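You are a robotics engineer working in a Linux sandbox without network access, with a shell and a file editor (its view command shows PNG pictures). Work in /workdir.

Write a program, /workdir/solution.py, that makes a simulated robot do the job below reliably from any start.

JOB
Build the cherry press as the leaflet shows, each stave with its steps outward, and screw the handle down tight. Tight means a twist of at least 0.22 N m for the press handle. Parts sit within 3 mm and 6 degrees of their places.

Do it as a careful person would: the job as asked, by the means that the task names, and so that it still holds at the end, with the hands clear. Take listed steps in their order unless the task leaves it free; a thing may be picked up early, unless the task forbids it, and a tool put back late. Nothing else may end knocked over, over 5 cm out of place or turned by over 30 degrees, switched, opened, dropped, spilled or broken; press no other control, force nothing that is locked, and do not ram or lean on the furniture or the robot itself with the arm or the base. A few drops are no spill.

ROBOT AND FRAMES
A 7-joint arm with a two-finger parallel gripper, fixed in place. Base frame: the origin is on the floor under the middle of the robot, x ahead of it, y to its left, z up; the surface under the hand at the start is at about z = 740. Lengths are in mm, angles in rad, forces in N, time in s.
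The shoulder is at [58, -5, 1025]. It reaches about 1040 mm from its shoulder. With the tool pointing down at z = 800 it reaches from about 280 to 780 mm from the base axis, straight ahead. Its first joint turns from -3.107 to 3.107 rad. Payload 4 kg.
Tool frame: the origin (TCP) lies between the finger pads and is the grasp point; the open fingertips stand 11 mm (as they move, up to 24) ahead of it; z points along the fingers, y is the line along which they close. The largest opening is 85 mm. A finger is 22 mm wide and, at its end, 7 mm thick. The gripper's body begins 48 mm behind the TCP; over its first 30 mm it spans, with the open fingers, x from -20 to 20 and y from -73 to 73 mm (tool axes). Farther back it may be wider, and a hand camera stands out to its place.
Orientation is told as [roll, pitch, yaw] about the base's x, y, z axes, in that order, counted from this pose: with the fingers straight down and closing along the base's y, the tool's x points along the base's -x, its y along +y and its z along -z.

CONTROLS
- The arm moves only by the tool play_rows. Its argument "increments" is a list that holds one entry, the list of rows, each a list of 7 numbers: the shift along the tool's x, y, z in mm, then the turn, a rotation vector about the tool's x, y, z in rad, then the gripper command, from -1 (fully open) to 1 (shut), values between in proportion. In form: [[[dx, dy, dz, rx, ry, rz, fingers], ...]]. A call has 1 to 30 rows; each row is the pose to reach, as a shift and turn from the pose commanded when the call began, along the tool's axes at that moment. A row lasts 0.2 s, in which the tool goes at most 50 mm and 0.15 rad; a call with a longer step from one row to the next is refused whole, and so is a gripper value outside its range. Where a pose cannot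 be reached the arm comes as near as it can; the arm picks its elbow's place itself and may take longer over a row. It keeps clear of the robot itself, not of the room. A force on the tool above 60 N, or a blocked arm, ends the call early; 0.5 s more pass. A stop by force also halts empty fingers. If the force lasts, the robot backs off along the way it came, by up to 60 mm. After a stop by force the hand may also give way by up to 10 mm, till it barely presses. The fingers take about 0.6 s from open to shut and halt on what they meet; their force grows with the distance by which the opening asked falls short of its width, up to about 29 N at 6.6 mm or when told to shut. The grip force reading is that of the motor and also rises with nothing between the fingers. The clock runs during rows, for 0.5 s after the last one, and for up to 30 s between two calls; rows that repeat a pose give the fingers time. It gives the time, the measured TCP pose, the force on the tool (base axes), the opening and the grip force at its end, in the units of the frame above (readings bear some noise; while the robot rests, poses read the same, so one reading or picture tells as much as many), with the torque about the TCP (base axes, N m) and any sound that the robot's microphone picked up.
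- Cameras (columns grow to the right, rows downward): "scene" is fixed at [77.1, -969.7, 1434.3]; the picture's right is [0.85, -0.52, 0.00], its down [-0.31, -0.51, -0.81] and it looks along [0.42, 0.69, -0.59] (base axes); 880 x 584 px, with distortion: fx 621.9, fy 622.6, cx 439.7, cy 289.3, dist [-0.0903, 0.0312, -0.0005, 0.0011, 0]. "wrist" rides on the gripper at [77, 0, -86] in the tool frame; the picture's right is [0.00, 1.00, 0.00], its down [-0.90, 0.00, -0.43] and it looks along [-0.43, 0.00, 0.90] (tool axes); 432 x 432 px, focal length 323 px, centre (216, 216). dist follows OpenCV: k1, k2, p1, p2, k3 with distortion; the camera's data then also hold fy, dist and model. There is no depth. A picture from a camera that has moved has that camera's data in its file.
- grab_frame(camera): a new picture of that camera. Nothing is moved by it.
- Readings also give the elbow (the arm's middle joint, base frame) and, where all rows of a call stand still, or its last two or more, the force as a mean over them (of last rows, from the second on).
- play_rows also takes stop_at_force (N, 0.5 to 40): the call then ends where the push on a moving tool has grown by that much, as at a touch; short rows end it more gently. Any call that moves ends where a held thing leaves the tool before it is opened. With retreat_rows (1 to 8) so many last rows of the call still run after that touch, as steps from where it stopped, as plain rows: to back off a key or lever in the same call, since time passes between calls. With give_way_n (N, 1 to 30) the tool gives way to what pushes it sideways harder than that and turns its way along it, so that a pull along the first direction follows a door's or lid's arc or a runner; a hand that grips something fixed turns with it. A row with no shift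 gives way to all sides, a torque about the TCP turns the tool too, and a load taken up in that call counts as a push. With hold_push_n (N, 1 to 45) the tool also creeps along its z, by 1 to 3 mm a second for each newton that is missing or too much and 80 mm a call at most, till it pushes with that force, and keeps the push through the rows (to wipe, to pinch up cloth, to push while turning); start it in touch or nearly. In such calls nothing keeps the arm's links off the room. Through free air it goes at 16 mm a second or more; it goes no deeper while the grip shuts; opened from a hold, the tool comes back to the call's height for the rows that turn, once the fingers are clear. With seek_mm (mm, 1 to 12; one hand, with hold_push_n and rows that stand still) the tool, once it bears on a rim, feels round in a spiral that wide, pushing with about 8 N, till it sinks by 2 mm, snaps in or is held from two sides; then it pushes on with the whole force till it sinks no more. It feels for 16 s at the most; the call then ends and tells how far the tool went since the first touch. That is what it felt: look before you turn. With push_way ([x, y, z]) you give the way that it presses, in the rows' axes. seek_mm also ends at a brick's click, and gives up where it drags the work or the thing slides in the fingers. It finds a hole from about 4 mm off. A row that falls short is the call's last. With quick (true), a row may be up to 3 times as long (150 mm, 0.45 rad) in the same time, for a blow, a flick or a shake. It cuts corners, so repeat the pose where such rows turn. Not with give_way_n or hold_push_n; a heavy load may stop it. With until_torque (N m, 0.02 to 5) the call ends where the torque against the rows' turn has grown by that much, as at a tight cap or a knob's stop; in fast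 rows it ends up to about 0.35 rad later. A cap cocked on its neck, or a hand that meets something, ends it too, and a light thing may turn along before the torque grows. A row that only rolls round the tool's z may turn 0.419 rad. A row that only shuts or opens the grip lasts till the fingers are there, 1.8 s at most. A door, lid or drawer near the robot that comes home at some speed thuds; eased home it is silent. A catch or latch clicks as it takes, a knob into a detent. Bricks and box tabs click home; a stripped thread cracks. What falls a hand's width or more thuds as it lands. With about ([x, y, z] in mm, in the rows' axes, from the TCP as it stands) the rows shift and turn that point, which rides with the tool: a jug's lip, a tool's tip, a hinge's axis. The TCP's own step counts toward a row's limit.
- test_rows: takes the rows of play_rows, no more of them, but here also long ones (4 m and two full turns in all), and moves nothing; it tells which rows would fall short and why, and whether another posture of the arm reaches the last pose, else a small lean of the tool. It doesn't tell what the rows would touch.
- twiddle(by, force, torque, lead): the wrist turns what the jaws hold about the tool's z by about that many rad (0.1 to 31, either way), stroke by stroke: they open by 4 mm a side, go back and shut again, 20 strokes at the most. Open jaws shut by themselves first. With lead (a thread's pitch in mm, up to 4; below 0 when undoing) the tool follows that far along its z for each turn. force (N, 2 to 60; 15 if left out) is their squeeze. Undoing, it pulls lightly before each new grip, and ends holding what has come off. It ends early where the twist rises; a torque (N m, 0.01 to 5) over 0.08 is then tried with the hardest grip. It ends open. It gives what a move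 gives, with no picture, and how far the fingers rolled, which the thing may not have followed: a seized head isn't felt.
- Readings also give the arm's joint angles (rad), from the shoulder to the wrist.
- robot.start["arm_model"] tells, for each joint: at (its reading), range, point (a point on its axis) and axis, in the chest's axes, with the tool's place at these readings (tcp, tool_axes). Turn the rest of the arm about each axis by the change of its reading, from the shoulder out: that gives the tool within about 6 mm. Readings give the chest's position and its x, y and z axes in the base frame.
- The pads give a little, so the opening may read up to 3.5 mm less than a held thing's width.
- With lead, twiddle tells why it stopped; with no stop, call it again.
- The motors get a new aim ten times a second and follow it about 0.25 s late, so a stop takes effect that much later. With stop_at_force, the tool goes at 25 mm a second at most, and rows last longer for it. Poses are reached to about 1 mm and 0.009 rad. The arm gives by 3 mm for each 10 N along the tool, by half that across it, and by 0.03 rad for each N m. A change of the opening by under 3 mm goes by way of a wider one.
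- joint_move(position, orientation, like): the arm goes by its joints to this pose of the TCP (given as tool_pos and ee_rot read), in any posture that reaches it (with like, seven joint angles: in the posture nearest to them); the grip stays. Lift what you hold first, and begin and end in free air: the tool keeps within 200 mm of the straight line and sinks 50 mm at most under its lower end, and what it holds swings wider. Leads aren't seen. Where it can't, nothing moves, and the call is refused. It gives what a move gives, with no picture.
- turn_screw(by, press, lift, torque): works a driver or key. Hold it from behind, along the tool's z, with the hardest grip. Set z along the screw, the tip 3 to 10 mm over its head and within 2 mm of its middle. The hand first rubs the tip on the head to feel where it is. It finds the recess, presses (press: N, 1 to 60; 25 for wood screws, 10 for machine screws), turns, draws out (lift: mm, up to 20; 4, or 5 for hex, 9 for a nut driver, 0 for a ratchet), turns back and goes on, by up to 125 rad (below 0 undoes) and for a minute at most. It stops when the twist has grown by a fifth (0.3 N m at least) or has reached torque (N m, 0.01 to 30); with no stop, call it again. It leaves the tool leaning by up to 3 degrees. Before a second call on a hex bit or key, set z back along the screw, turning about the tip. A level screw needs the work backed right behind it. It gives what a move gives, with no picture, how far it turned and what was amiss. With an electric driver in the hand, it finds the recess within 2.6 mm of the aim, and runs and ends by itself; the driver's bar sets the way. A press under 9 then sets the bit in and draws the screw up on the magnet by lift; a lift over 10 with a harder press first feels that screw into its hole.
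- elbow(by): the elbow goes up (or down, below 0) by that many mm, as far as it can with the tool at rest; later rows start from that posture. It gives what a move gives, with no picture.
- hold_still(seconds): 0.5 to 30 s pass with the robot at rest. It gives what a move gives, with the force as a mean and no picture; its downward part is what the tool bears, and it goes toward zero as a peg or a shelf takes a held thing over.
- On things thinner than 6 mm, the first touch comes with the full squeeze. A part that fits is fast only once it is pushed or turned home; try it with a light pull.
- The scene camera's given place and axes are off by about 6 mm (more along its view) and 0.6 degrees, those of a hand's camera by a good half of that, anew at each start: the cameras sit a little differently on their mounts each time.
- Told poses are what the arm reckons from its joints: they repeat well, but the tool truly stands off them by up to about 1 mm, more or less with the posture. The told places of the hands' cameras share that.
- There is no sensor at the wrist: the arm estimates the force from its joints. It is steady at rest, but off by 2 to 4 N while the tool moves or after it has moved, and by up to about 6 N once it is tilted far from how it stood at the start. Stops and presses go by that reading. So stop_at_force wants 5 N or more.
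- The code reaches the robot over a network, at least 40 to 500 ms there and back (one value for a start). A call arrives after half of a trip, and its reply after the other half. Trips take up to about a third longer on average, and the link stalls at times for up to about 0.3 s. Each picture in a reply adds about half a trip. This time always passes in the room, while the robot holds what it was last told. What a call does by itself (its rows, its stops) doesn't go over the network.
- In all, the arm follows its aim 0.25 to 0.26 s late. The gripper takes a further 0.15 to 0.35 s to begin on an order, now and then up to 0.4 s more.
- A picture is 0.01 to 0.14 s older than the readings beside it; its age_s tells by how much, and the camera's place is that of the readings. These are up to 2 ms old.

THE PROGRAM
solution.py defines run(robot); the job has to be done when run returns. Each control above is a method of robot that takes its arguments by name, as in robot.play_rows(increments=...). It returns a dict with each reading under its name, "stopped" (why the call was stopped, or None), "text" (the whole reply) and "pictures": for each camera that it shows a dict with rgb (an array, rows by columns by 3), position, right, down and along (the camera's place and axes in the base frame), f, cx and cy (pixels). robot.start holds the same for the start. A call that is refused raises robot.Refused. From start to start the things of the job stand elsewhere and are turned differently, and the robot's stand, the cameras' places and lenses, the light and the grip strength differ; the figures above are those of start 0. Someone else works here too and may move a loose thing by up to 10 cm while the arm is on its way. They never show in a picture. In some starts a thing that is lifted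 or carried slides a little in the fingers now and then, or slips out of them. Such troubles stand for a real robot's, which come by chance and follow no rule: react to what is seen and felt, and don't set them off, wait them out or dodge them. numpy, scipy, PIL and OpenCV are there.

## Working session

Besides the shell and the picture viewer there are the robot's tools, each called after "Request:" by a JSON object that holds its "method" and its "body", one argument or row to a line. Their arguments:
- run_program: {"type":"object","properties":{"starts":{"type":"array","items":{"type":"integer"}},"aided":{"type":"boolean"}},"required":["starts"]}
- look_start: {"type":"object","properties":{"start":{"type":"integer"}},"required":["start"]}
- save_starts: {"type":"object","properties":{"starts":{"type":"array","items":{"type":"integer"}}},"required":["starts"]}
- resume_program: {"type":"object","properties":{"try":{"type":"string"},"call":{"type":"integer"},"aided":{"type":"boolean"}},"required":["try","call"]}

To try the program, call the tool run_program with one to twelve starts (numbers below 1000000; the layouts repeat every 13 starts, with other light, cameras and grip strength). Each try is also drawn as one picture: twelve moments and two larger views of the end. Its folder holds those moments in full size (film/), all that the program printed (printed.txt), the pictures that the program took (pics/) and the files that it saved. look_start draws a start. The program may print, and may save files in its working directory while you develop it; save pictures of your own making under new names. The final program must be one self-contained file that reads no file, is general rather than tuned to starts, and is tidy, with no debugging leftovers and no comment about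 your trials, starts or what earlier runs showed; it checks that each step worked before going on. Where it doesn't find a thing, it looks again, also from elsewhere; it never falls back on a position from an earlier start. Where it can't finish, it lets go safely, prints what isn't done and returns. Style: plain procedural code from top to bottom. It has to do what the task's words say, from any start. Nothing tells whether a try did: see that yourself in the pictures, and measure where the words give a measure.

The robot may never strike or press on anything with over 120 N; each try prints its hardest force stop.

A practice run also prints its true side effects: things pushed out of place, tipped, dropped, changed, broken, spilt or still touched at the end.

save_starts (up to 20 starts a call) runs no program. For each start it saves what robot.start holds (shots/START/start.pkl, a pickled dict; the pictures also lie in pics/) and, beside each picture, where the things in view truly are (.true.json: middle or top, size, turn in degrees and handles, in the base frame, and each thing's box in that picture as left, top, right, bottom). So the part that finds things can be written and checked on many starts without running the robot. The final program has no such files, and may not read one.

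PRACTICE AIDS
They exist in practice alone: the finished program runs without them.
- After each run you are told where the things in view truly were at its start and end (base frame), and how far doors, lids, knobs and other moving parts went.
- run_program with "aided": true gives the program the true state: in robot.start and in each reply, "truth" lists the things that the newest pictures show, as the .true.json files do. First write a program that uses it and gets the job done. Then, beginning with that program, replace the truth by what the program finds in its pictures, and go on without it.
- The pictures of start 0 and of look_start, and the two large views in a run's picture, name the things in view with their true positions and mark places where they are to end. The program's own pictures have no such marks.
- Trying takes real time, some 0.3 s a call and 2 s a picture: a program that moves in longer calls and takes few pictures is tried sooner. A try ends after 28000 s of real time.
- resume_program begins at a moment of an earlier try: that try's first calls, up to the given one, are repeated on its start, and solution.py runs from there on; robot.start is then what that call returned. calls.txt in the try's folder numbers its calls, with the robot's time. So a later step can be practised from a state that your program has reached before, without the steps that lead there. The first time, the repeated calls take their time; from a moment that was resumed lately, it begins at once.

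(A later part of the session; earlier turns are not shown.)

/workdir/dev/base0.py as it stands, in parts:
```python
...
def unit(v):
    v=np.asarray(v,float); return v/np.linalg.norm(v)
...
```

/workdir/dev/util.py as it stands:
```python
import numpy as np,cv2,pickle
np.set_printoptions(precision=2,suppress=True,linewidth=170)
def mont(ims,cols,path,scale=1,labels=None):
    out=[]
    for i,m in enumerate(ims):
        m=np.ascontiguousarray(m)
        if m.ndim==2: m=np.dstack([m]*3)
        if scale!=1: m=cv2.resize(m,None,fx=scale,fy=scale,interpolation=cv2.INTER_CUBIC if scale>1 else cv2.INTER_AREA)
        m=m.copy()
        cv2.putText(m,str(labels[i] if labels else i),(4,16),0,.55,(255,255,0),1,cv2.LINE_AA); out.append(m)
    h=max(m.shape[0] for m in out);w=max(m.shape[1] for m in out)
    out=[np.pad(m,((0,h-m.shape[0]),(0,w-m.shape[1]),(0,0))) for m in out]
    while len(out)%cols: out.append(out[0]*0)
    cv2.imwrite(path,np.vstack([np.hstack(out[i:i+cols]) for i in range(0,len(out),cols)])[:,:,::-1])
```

View /workdir/v/a.png

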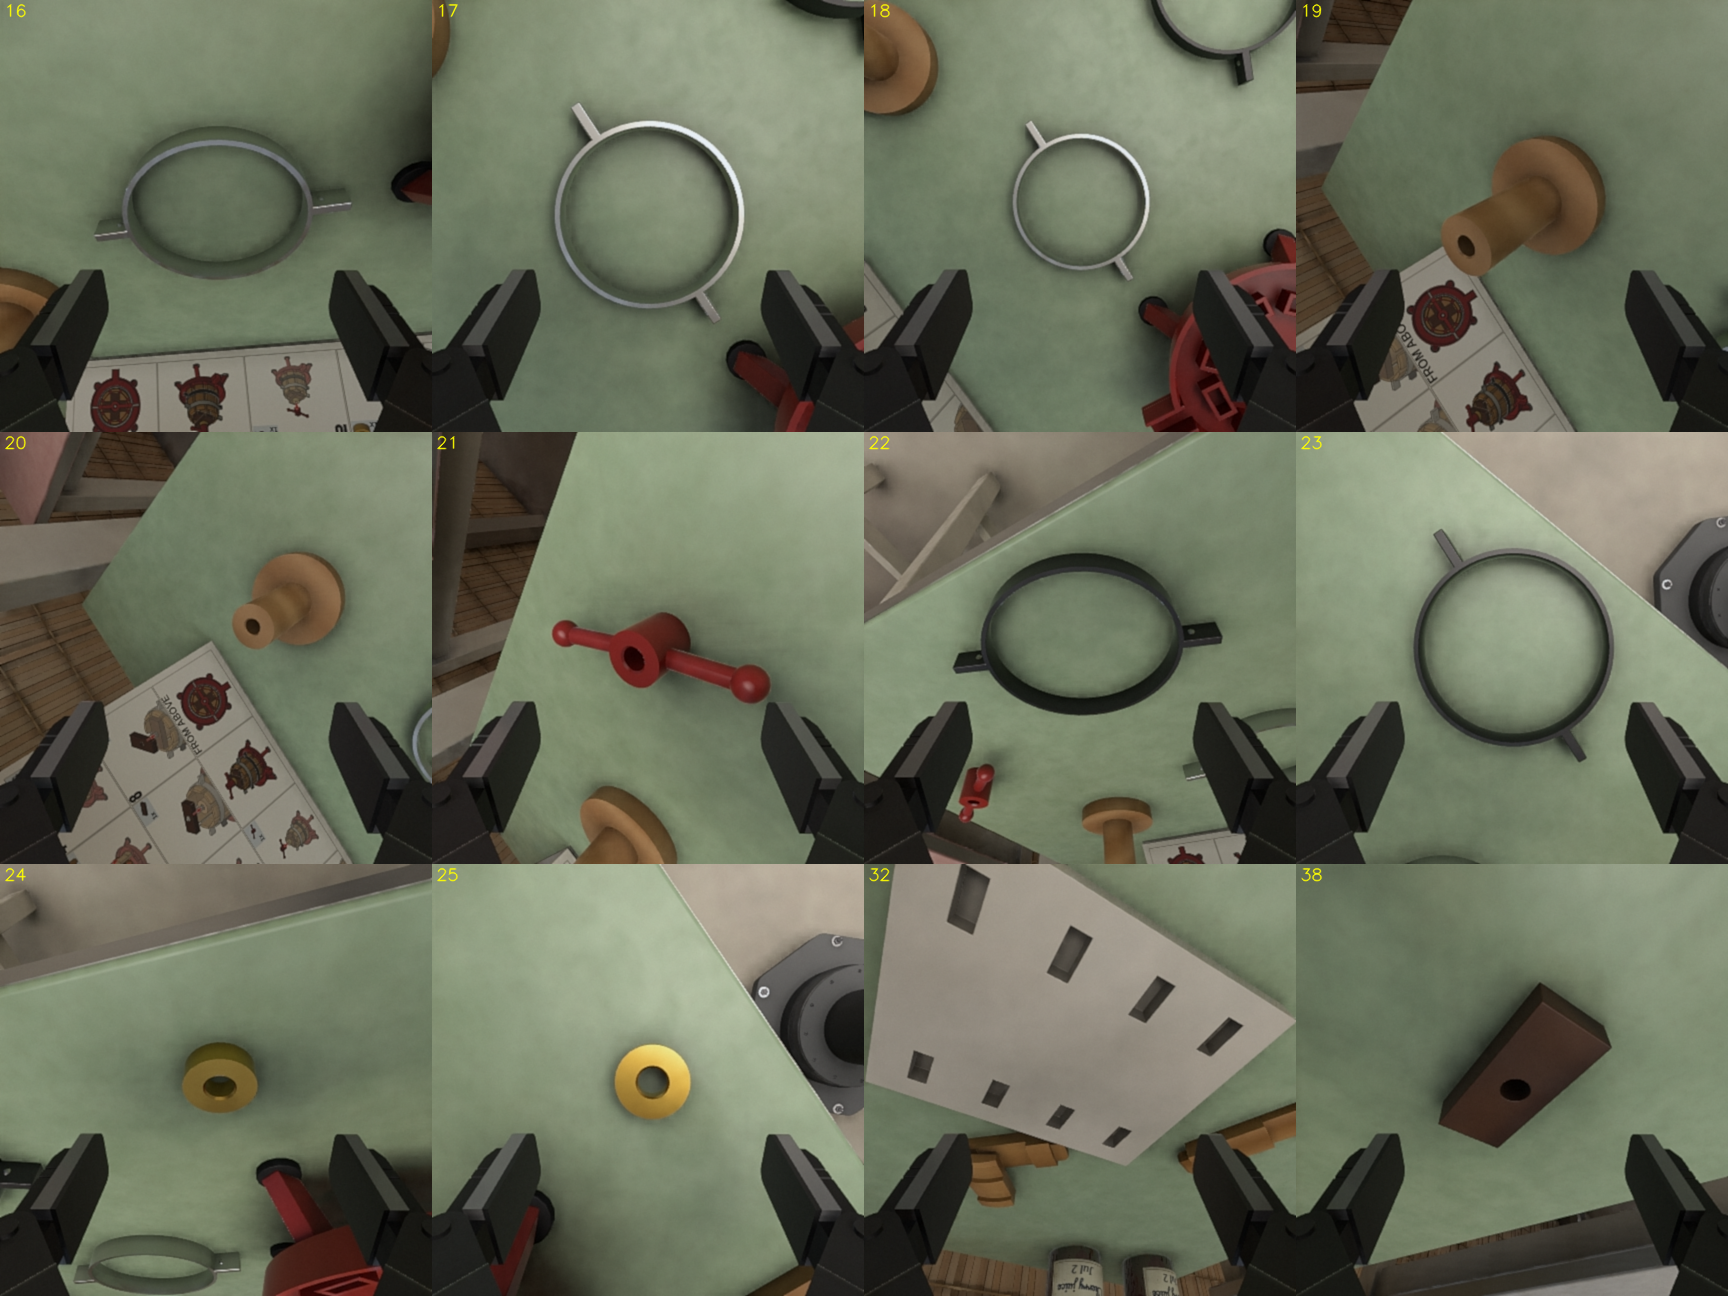

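View /workdir/v/b.png

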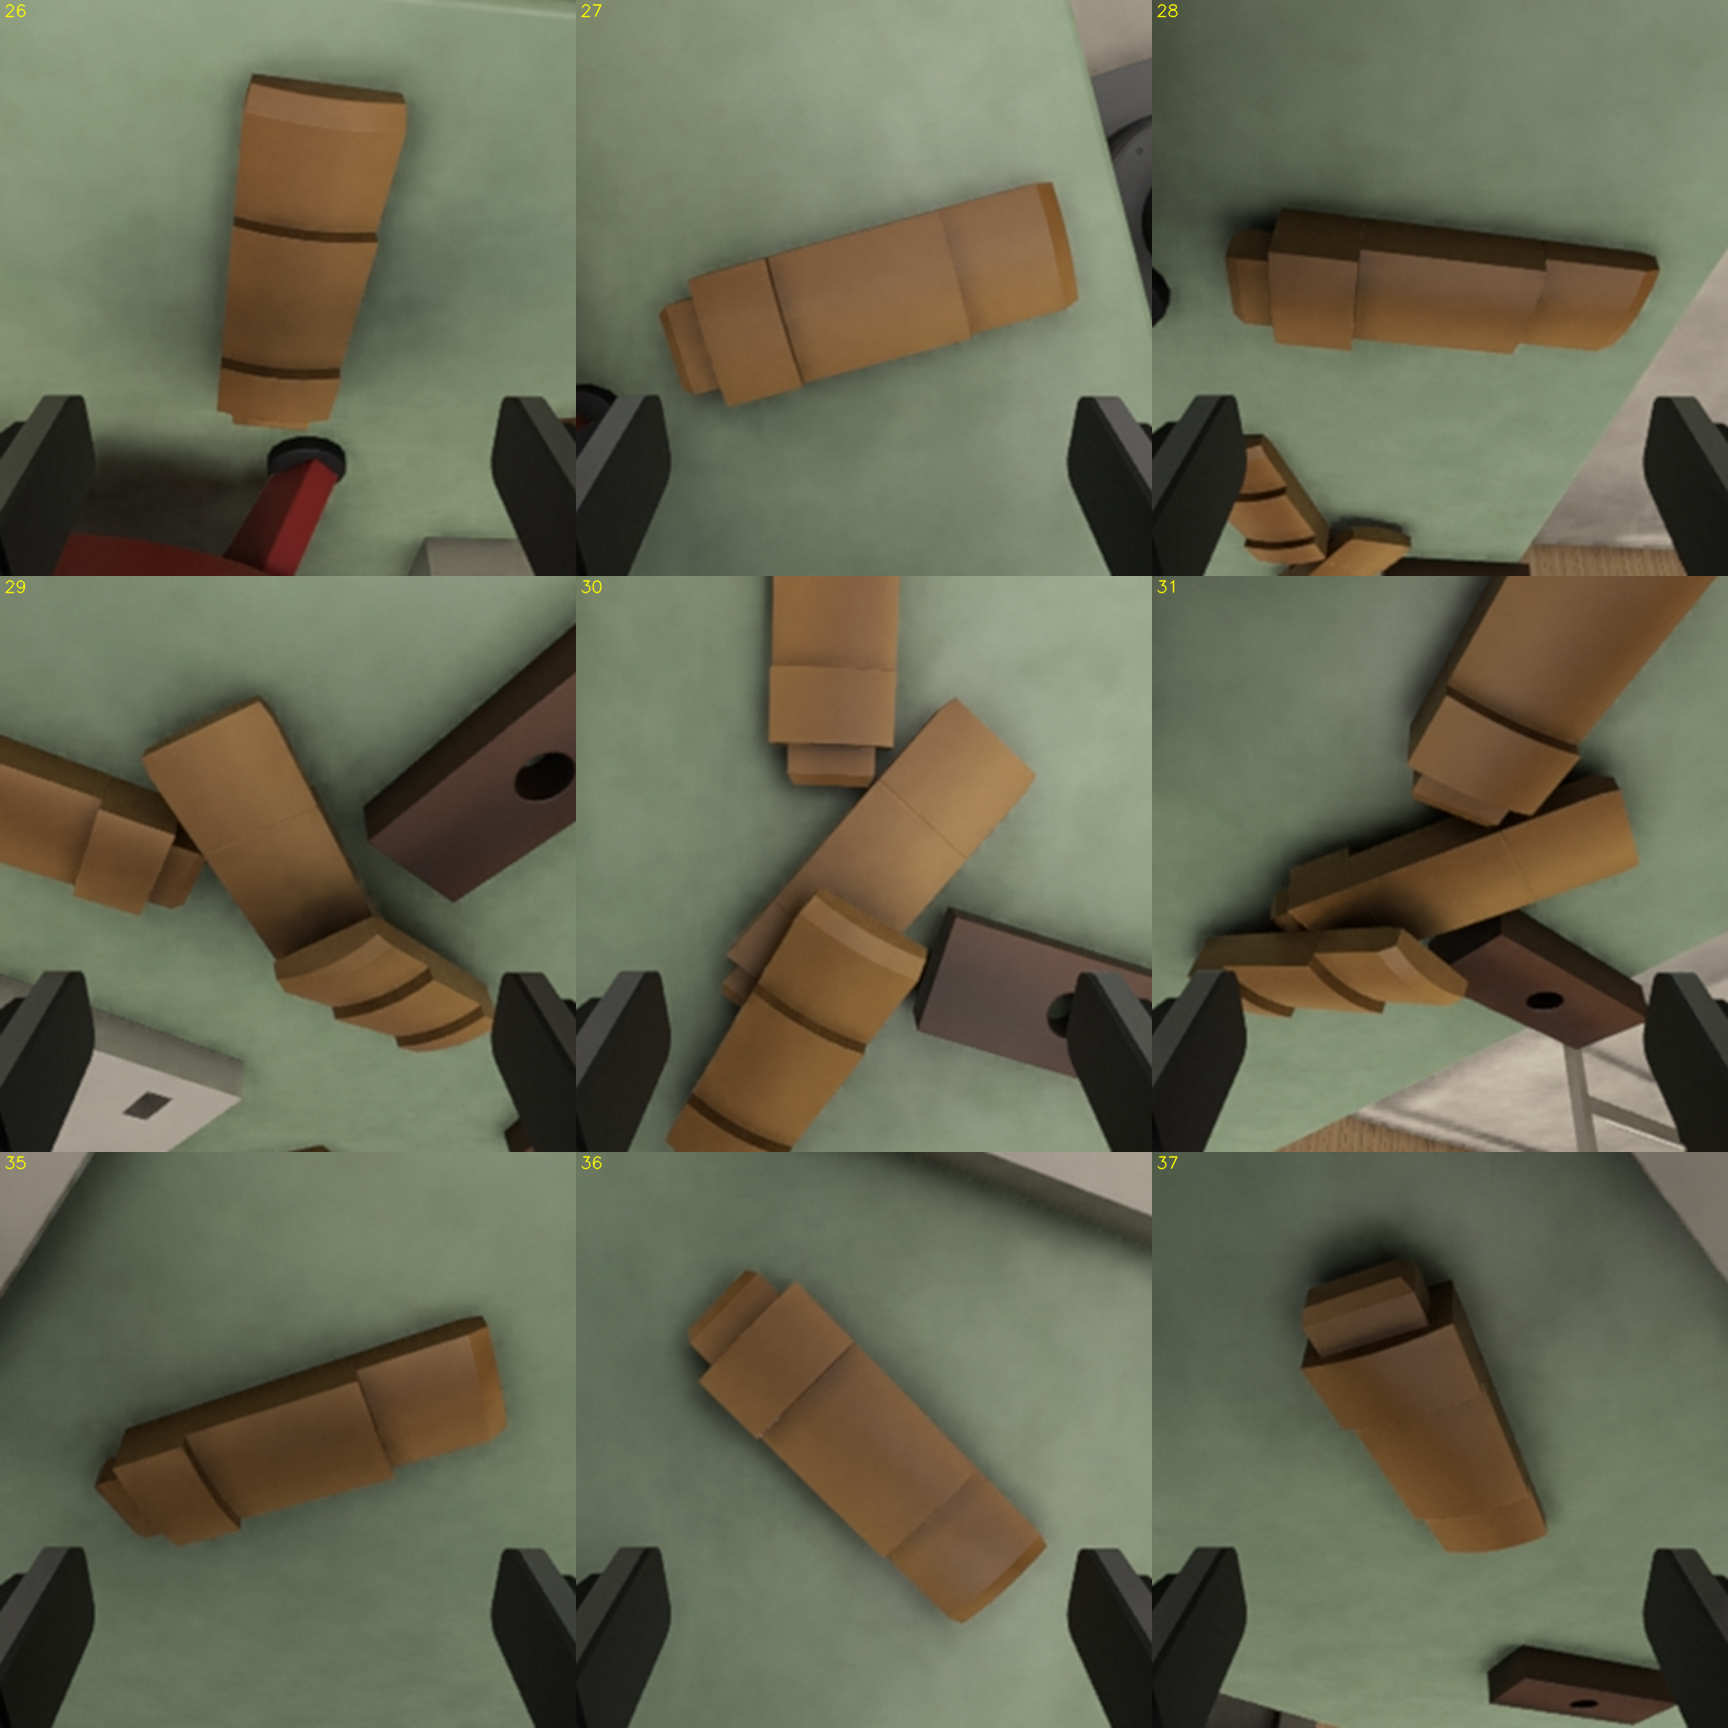

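Request:
{"method": "save_starts", "body": {
  "starts": [13,14,15,23,26,36,39,49]
}}

```text
shots/13: start.pkl, pics/000_scene.true.json, pics/000_wrist.true.json
shots/14: start.pkl, pics/000_scene.true.json, pics/000_wrist.true.json
shots/15: start.pkl, pics/000_scene.true.json, pics/000_wrist.true.json
shots/23: start.pkl, pics/000_scene.true.json, pics/000_wrist.true.json
shots/26: start.pkl, pics/000_scene.true.json, pics/000_wrist.true.json
shots/36: start.pkl, pics/000_scene.true.json, pics/000_wrist.true.json
shots/39: start.pkl, pics/000_scene.true.json, pics/000_wrist.true.json
shots/49: start.pkl, pics/000_scene.true.json, pics/000_wrist.true.json
```

```bash
cd /workdir; python3 -c "
exec(open('dev/util.py').read())
import json
for i in (0,13,26,39,10,23,36,49):
    d=pickle.load(open(f'shots/{i}/start.pkl','rb'))
    c=d['pictures']['scene'];w=d['pictures']['wrist']
    print('---',i,d['tool_pos'],d['joint angles'],c['position'],c['f'],c['rgb'].shape,c.get('model'),w['f'],np.array(w['position'])-d['tool_pos'],list(w.keys())[7:])
    t=json.load(open(f'shots/{i}/pics/000_scene.true.json'))['things']
    print(' | '.join('%s %d,%d,%d y%d t%d'%(x['name'].split()[-1][:3],*x['centre'],x['yaw'],x['tilt']) for x in t[:5]))
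I=list(range(16))+[23,26,36,39,49]
mont([pickle.load(open(f'shots/{i}/start.pkl','rb'))['pictures']['wrist']['rgb'] for i in I],7,'v/a.png',.55,I)
print(set((lambda c:(c.get('model'),c['rgb'].shape,round(c['f']),c['dist'][0]))(pickle.load(open(f'shots/{i}/start.pkl','rb'))['pictures']['scene']) for i in I))
"
```

```text
--- 0 [458.5, 90.9, 1018.4] [-0.457, 0.428, -0.986, 1.613, 0.368, 1.299, 2.555] [  77.1 -969.7 1434.3] 621.9 (584, 880, 3) radial 322.7 [-76.9   0.2  85.8] ['age_s', 'rgb']
pan 592,-177,844 y87 t0 | sta 455,108,747 y154 t95 | sta 771,-98,749 y105 t90 | sta 783,82,749 y43 t90 | sta 485,33,749 y13 t90
--- 13 [456.6, 48.8, 1072.7] [-0.625, 0.391, -1.084, 1.501, 0.346, 1.459, 2.674] [ -315.1 -1024.6  1644.5] 725.4 (584, 880, 3) radial 322.7 [-76.7  -0.4  86.4] ['age_s', 'rgb']
pan 592,-177,844 y87 t0 | sta 455,108,747 y154 t95 | sta 771,-98,749 y105 t90 | sta 783,82,749 y43 t90 | sta 485,33,749 y13 t90
--- 26 [449.0, -99.9, 1123.2] [-0.017, 0.208, 0.309, 1.382, -0.063, 1.562, -2.822] [ 163.4 -980.2 1484. ] 587.0 (584, 880, 3) radial 322.7 [-77.2   0.   86.1] ['age_s', 'rgb']
pan 592,-177,844 y87 t0 | sta 455,108,747 y154 t95 | sta 771,-98,749 y105 t90 | sta 783,82,749 y43 t90 | sta 485,33,749 y13 t90
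--- 39 [483.9, -163.7, 1043.9] [0.147, 0.415, 0.787, 1.445, -0.293, 1.401, -2.494] [  49.5  816.8 1746.6] 725.4 (584, 880, 3) radial 322.7 [-76.8  -0.2  85.9] ['age_s', 'rgb']
pan 592,-177,844 y87 t0 | sta 455,108,747 y154 t95 | sta 771,-98,749 y105 t90 | sta 783,82,749 y43 t90 | sta 485,33,749 y13 t90
--- 10 [279.0, -317.7, 1106.9] [-0.949, 0.173, 0.026, 1.471, -0.005, 1.497, -2.164] [ 514.2  677.8 1608.7] 616.9 (584, 880, 3) radial 322.7 [-76.8  -0.4  85.9] ['age_s', 'rgb']
pan 628,-110,844 y-49 t0 | sta 932,115,749 y36 t90 | sta 902,-88,749 y125 t90 | sta 741,-224,749 y133 t90 | sta 942,197,749 y25 t90
--- 23 [413.0, 202.7, 1086.3] [0.093, 0.276, -0.574, 1.452, 0.148, 1.456, 2.477] [-146.3 -289.8 1682.3] 573.0 (584, 880, 3) radial 322.7 [-76.7  -0.9  86.1] ['age_s', 'rgb']
pan 628,-110,844 y-49 t0 | sta 932,115,749 y36 t90 | sta 902,-88,749 y125 t90 | sta 741,-224,749 y133 t90 | sta 942,197,749 y25 t90
--- 36 [435.3, -328.9, 1078.7] [-0.457, 0.469, 0.463, 1.176, -0.202, 1.539, -2.258] [ 519.9 1028.9 1727.8] 725.4 (584, 880, 3) radial 322.7 [-76.5  -0.1  85.9] ['age_s', 'rgb']
pan 628,-110,844 y-49 t0 | sta 932,115,749 y36 t90 | sta 902,-88,749 y125 t90 | sta 741,-224,749 y133 t90 | sta 942,197,749 y25 t90
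--- 49 [453.4, 77.1, 1119.8] [-0.564, 0.4, -1.159, 1.361, 0.365, 1.609, 2.59] [ 635.9  761.3 1485.9] 626.3 (584, 880, 3) radial 322.7 [-76.7  -0.2  86.3] ['age_s', 'rgb']
pan 628,-110,844 y-49 t0 | sta 932,115,749 y36 t90 | sta 902,-88,749 y125 t90 | sta 741,-224,749 y133 t90 | sta 942,197,749 y25 t90
{('radial', (584, 880, 3), 552, np.float64(-0.0903)), ('radial', (584, 880, 3), 543, np.float64(-0.0903)), ('radial', (584, 880, 3), 587, np.float64(-0.0903)), ('radial', (584, 880, 3), 474, np.float64(-0.0903)), ('radial', (584, 880, 3), 626, np.float64(-0.0903)), ('radial', (584, 880, 3), 562, np.float64(-0.0903)), ('radial', (584, 880, 3), 459, np.float64(-0.0903)), ('radial', (584, 880, 3), 617, np.float64(-0.0903)), ('radial', (584, 880, 3), 486, np.float64(-0.0903)), ('radial', (584, 880, 3), 651, np.float64(-0.0903)), ('radial', (584, 880, 3), 725, np.float64(-0.0903)), ('radial', (584, 880, 3), 622, np.float64(-0.0903)), ('radial', (584, 880, 3), 625, np.float64(-0.0903)), ('radial', (584, 880, 3), 480, np.float64(-0.0903)), ('radial', (584, 880, 3), 551, np.float64(-0.0903)), ('radial', (584, 880, 3), 573, np.float64(-0.0903))}
```

View /workdir/v/a.png

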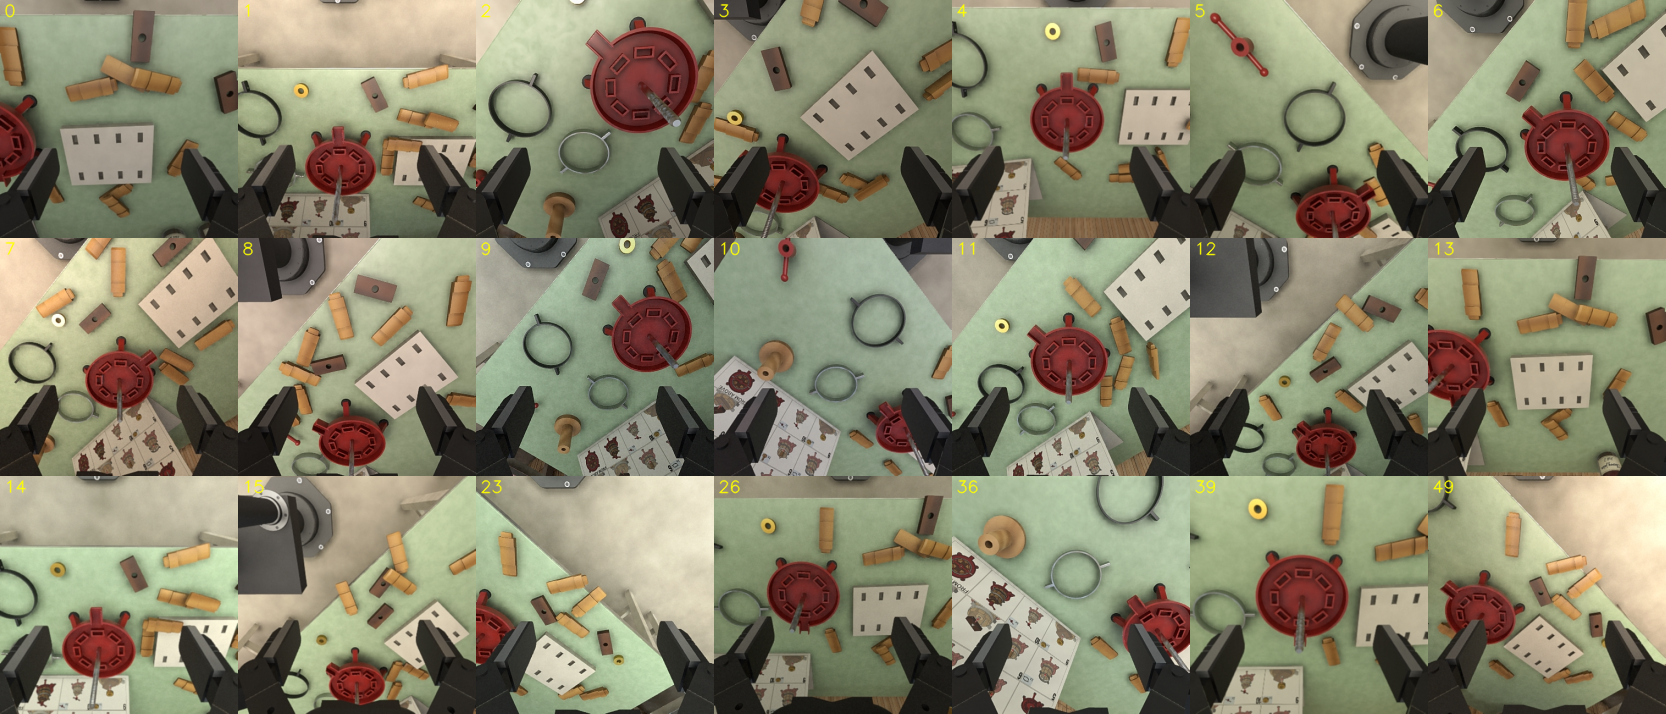

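```bash
cd /workdir; python3 -c "
exec(open('dev/base0.py').read());exec(open('dev/util.py').read())
s=pickle.load(open('runs/003_start0/shots.pkl','rb'))
A=[]
for x in s:
    c=x['pic'];Rc=np.c_[c['right'],c['down'],c['along']]
    A.append(np.r_[x['R'].T@(c['position']-x['p']),(x['R'].T@Rc)[:,2]*1000,(x['R'].T@Rc)[:,0]*1000])
print(np.mean(A,0),np.std(A,0))
def ortho(x,c0,z,half,res,yaw=0):
    c=x['pic'];Rc=np.c_[c['right'],c['down'],c['along']];K=np.array([[c['f'],0,c['cx']-.5],[0,c['f'],c['cy']-.5],[0,0,1]])
    ex=np.array([np.cos(yaw),np.sin(yaw),0])/res;ey=np.array([np.sin(yaw),-np.cos(yaw),0])/res;n=int(2*half*res)
    H=K@Rc.T@np.c_[ex,ey,np.r_[c0,z]-c['position']-ex*n/2-ey*n/2]
    return cv2.warpPerspective(c['rgb'],H,(n,n),flags=cv2.WARP_INVERSE_MAP|cv2.INTER_CUBIC)
def tri(obs):
    A=np.zeros((3,3));b=np.zeros(3)
    for i,u,v in obs:
        c=s[i]['pic'];Rc=np.c_[c['right'],c['down'],c['along']];d=unit(Rc@[(u-216)/c['f'],(v-216)/c['f'],1]);M=np.eye(3)-np.outer(d,d);A+=M;b+=M@c['position']
    return np.linalg.solve(A,b)
def m(i,u,v): return (i,(u%778)/1.8,(v%778)/1.8)
print('tip',tri([m(0,444,523),m(1,1166,565),m(2,342,1298),m(3,1168,1222)]))
print('sock spout',tri([m(0,310,384),m(1,1172,305),m(2,474,1160),m(3,1173,1084)]))
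print('sock -y',tri([m(0,428,279),m(1,1275,419),m(3,1276,1199)]))
print('sock +y',tri([m(1,1058,408),m(2,358,1054),m(3,1059,1187)]))
print('spout tip',tri([m(0,182,355),m(1,1207,170),m(2,601,1181),m(3,1205,959)]))
print('rack corner',tri([m(0,422,575),m(1,942,403),m(2,329,905),m(3,940,1198)]))
print('rack corner2',tri([m(1,898,94),m(2,647,852),m(3,929,912)]))
print('slot',tri([m(0,378,617),m(1,884,357),m(2,374,837),m(3,888,1150)]),tri([m(0,212,623),m(1,850,157),m(2,586,801),m(3,880,964)]),tri([m(0,382,681),m(1,799,361),m(3,804,1154)]))
"; python3 -c "
import cv2,numpy as np
a=cv2.imread('shots/11/pics/000_scene.png')[0:170,270:420];b=cv2.imread('shots/2/pics/000_scene.png')[20:190,430:580];c=cv2.imread('shots/1/pics/000_scene.png')[30:200,270:420];d=cv2.imread('shots/4/pics/000_scene.png')[0:170,230:380]
cv2.imwrite('v/a.png',cv2.resize(np.hstack([a,b,c,d]),None,fx=2.5,fy=2.5,interpolation=cv2.INTER_CUBIC))"
```

```text
[  76.6     0.06  -86.08 -430.46    0.51  902.62    0.85 1000.     -0.16] [0.25 0.27 0.26 0.82 0.8  0.4  0.74 0.04 0.88]
tip [ 578.17 -176.33  946.41]
sock spout [ 634.62 -179.32  798.21]
sock -y [ 574.46 -233.1   800.15]
sock +y [ 581.39 -119.53  795.33]
spout tip [ 697.53 -195.65  804.21]
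rack corner [572.63 -41.84 755.62]
rack corner2 [743.41 -34.2  752.24]
slot [600.94 -12.18 757.92] [710.    -7.9  758.68] [598.22  37.   758.23]
```

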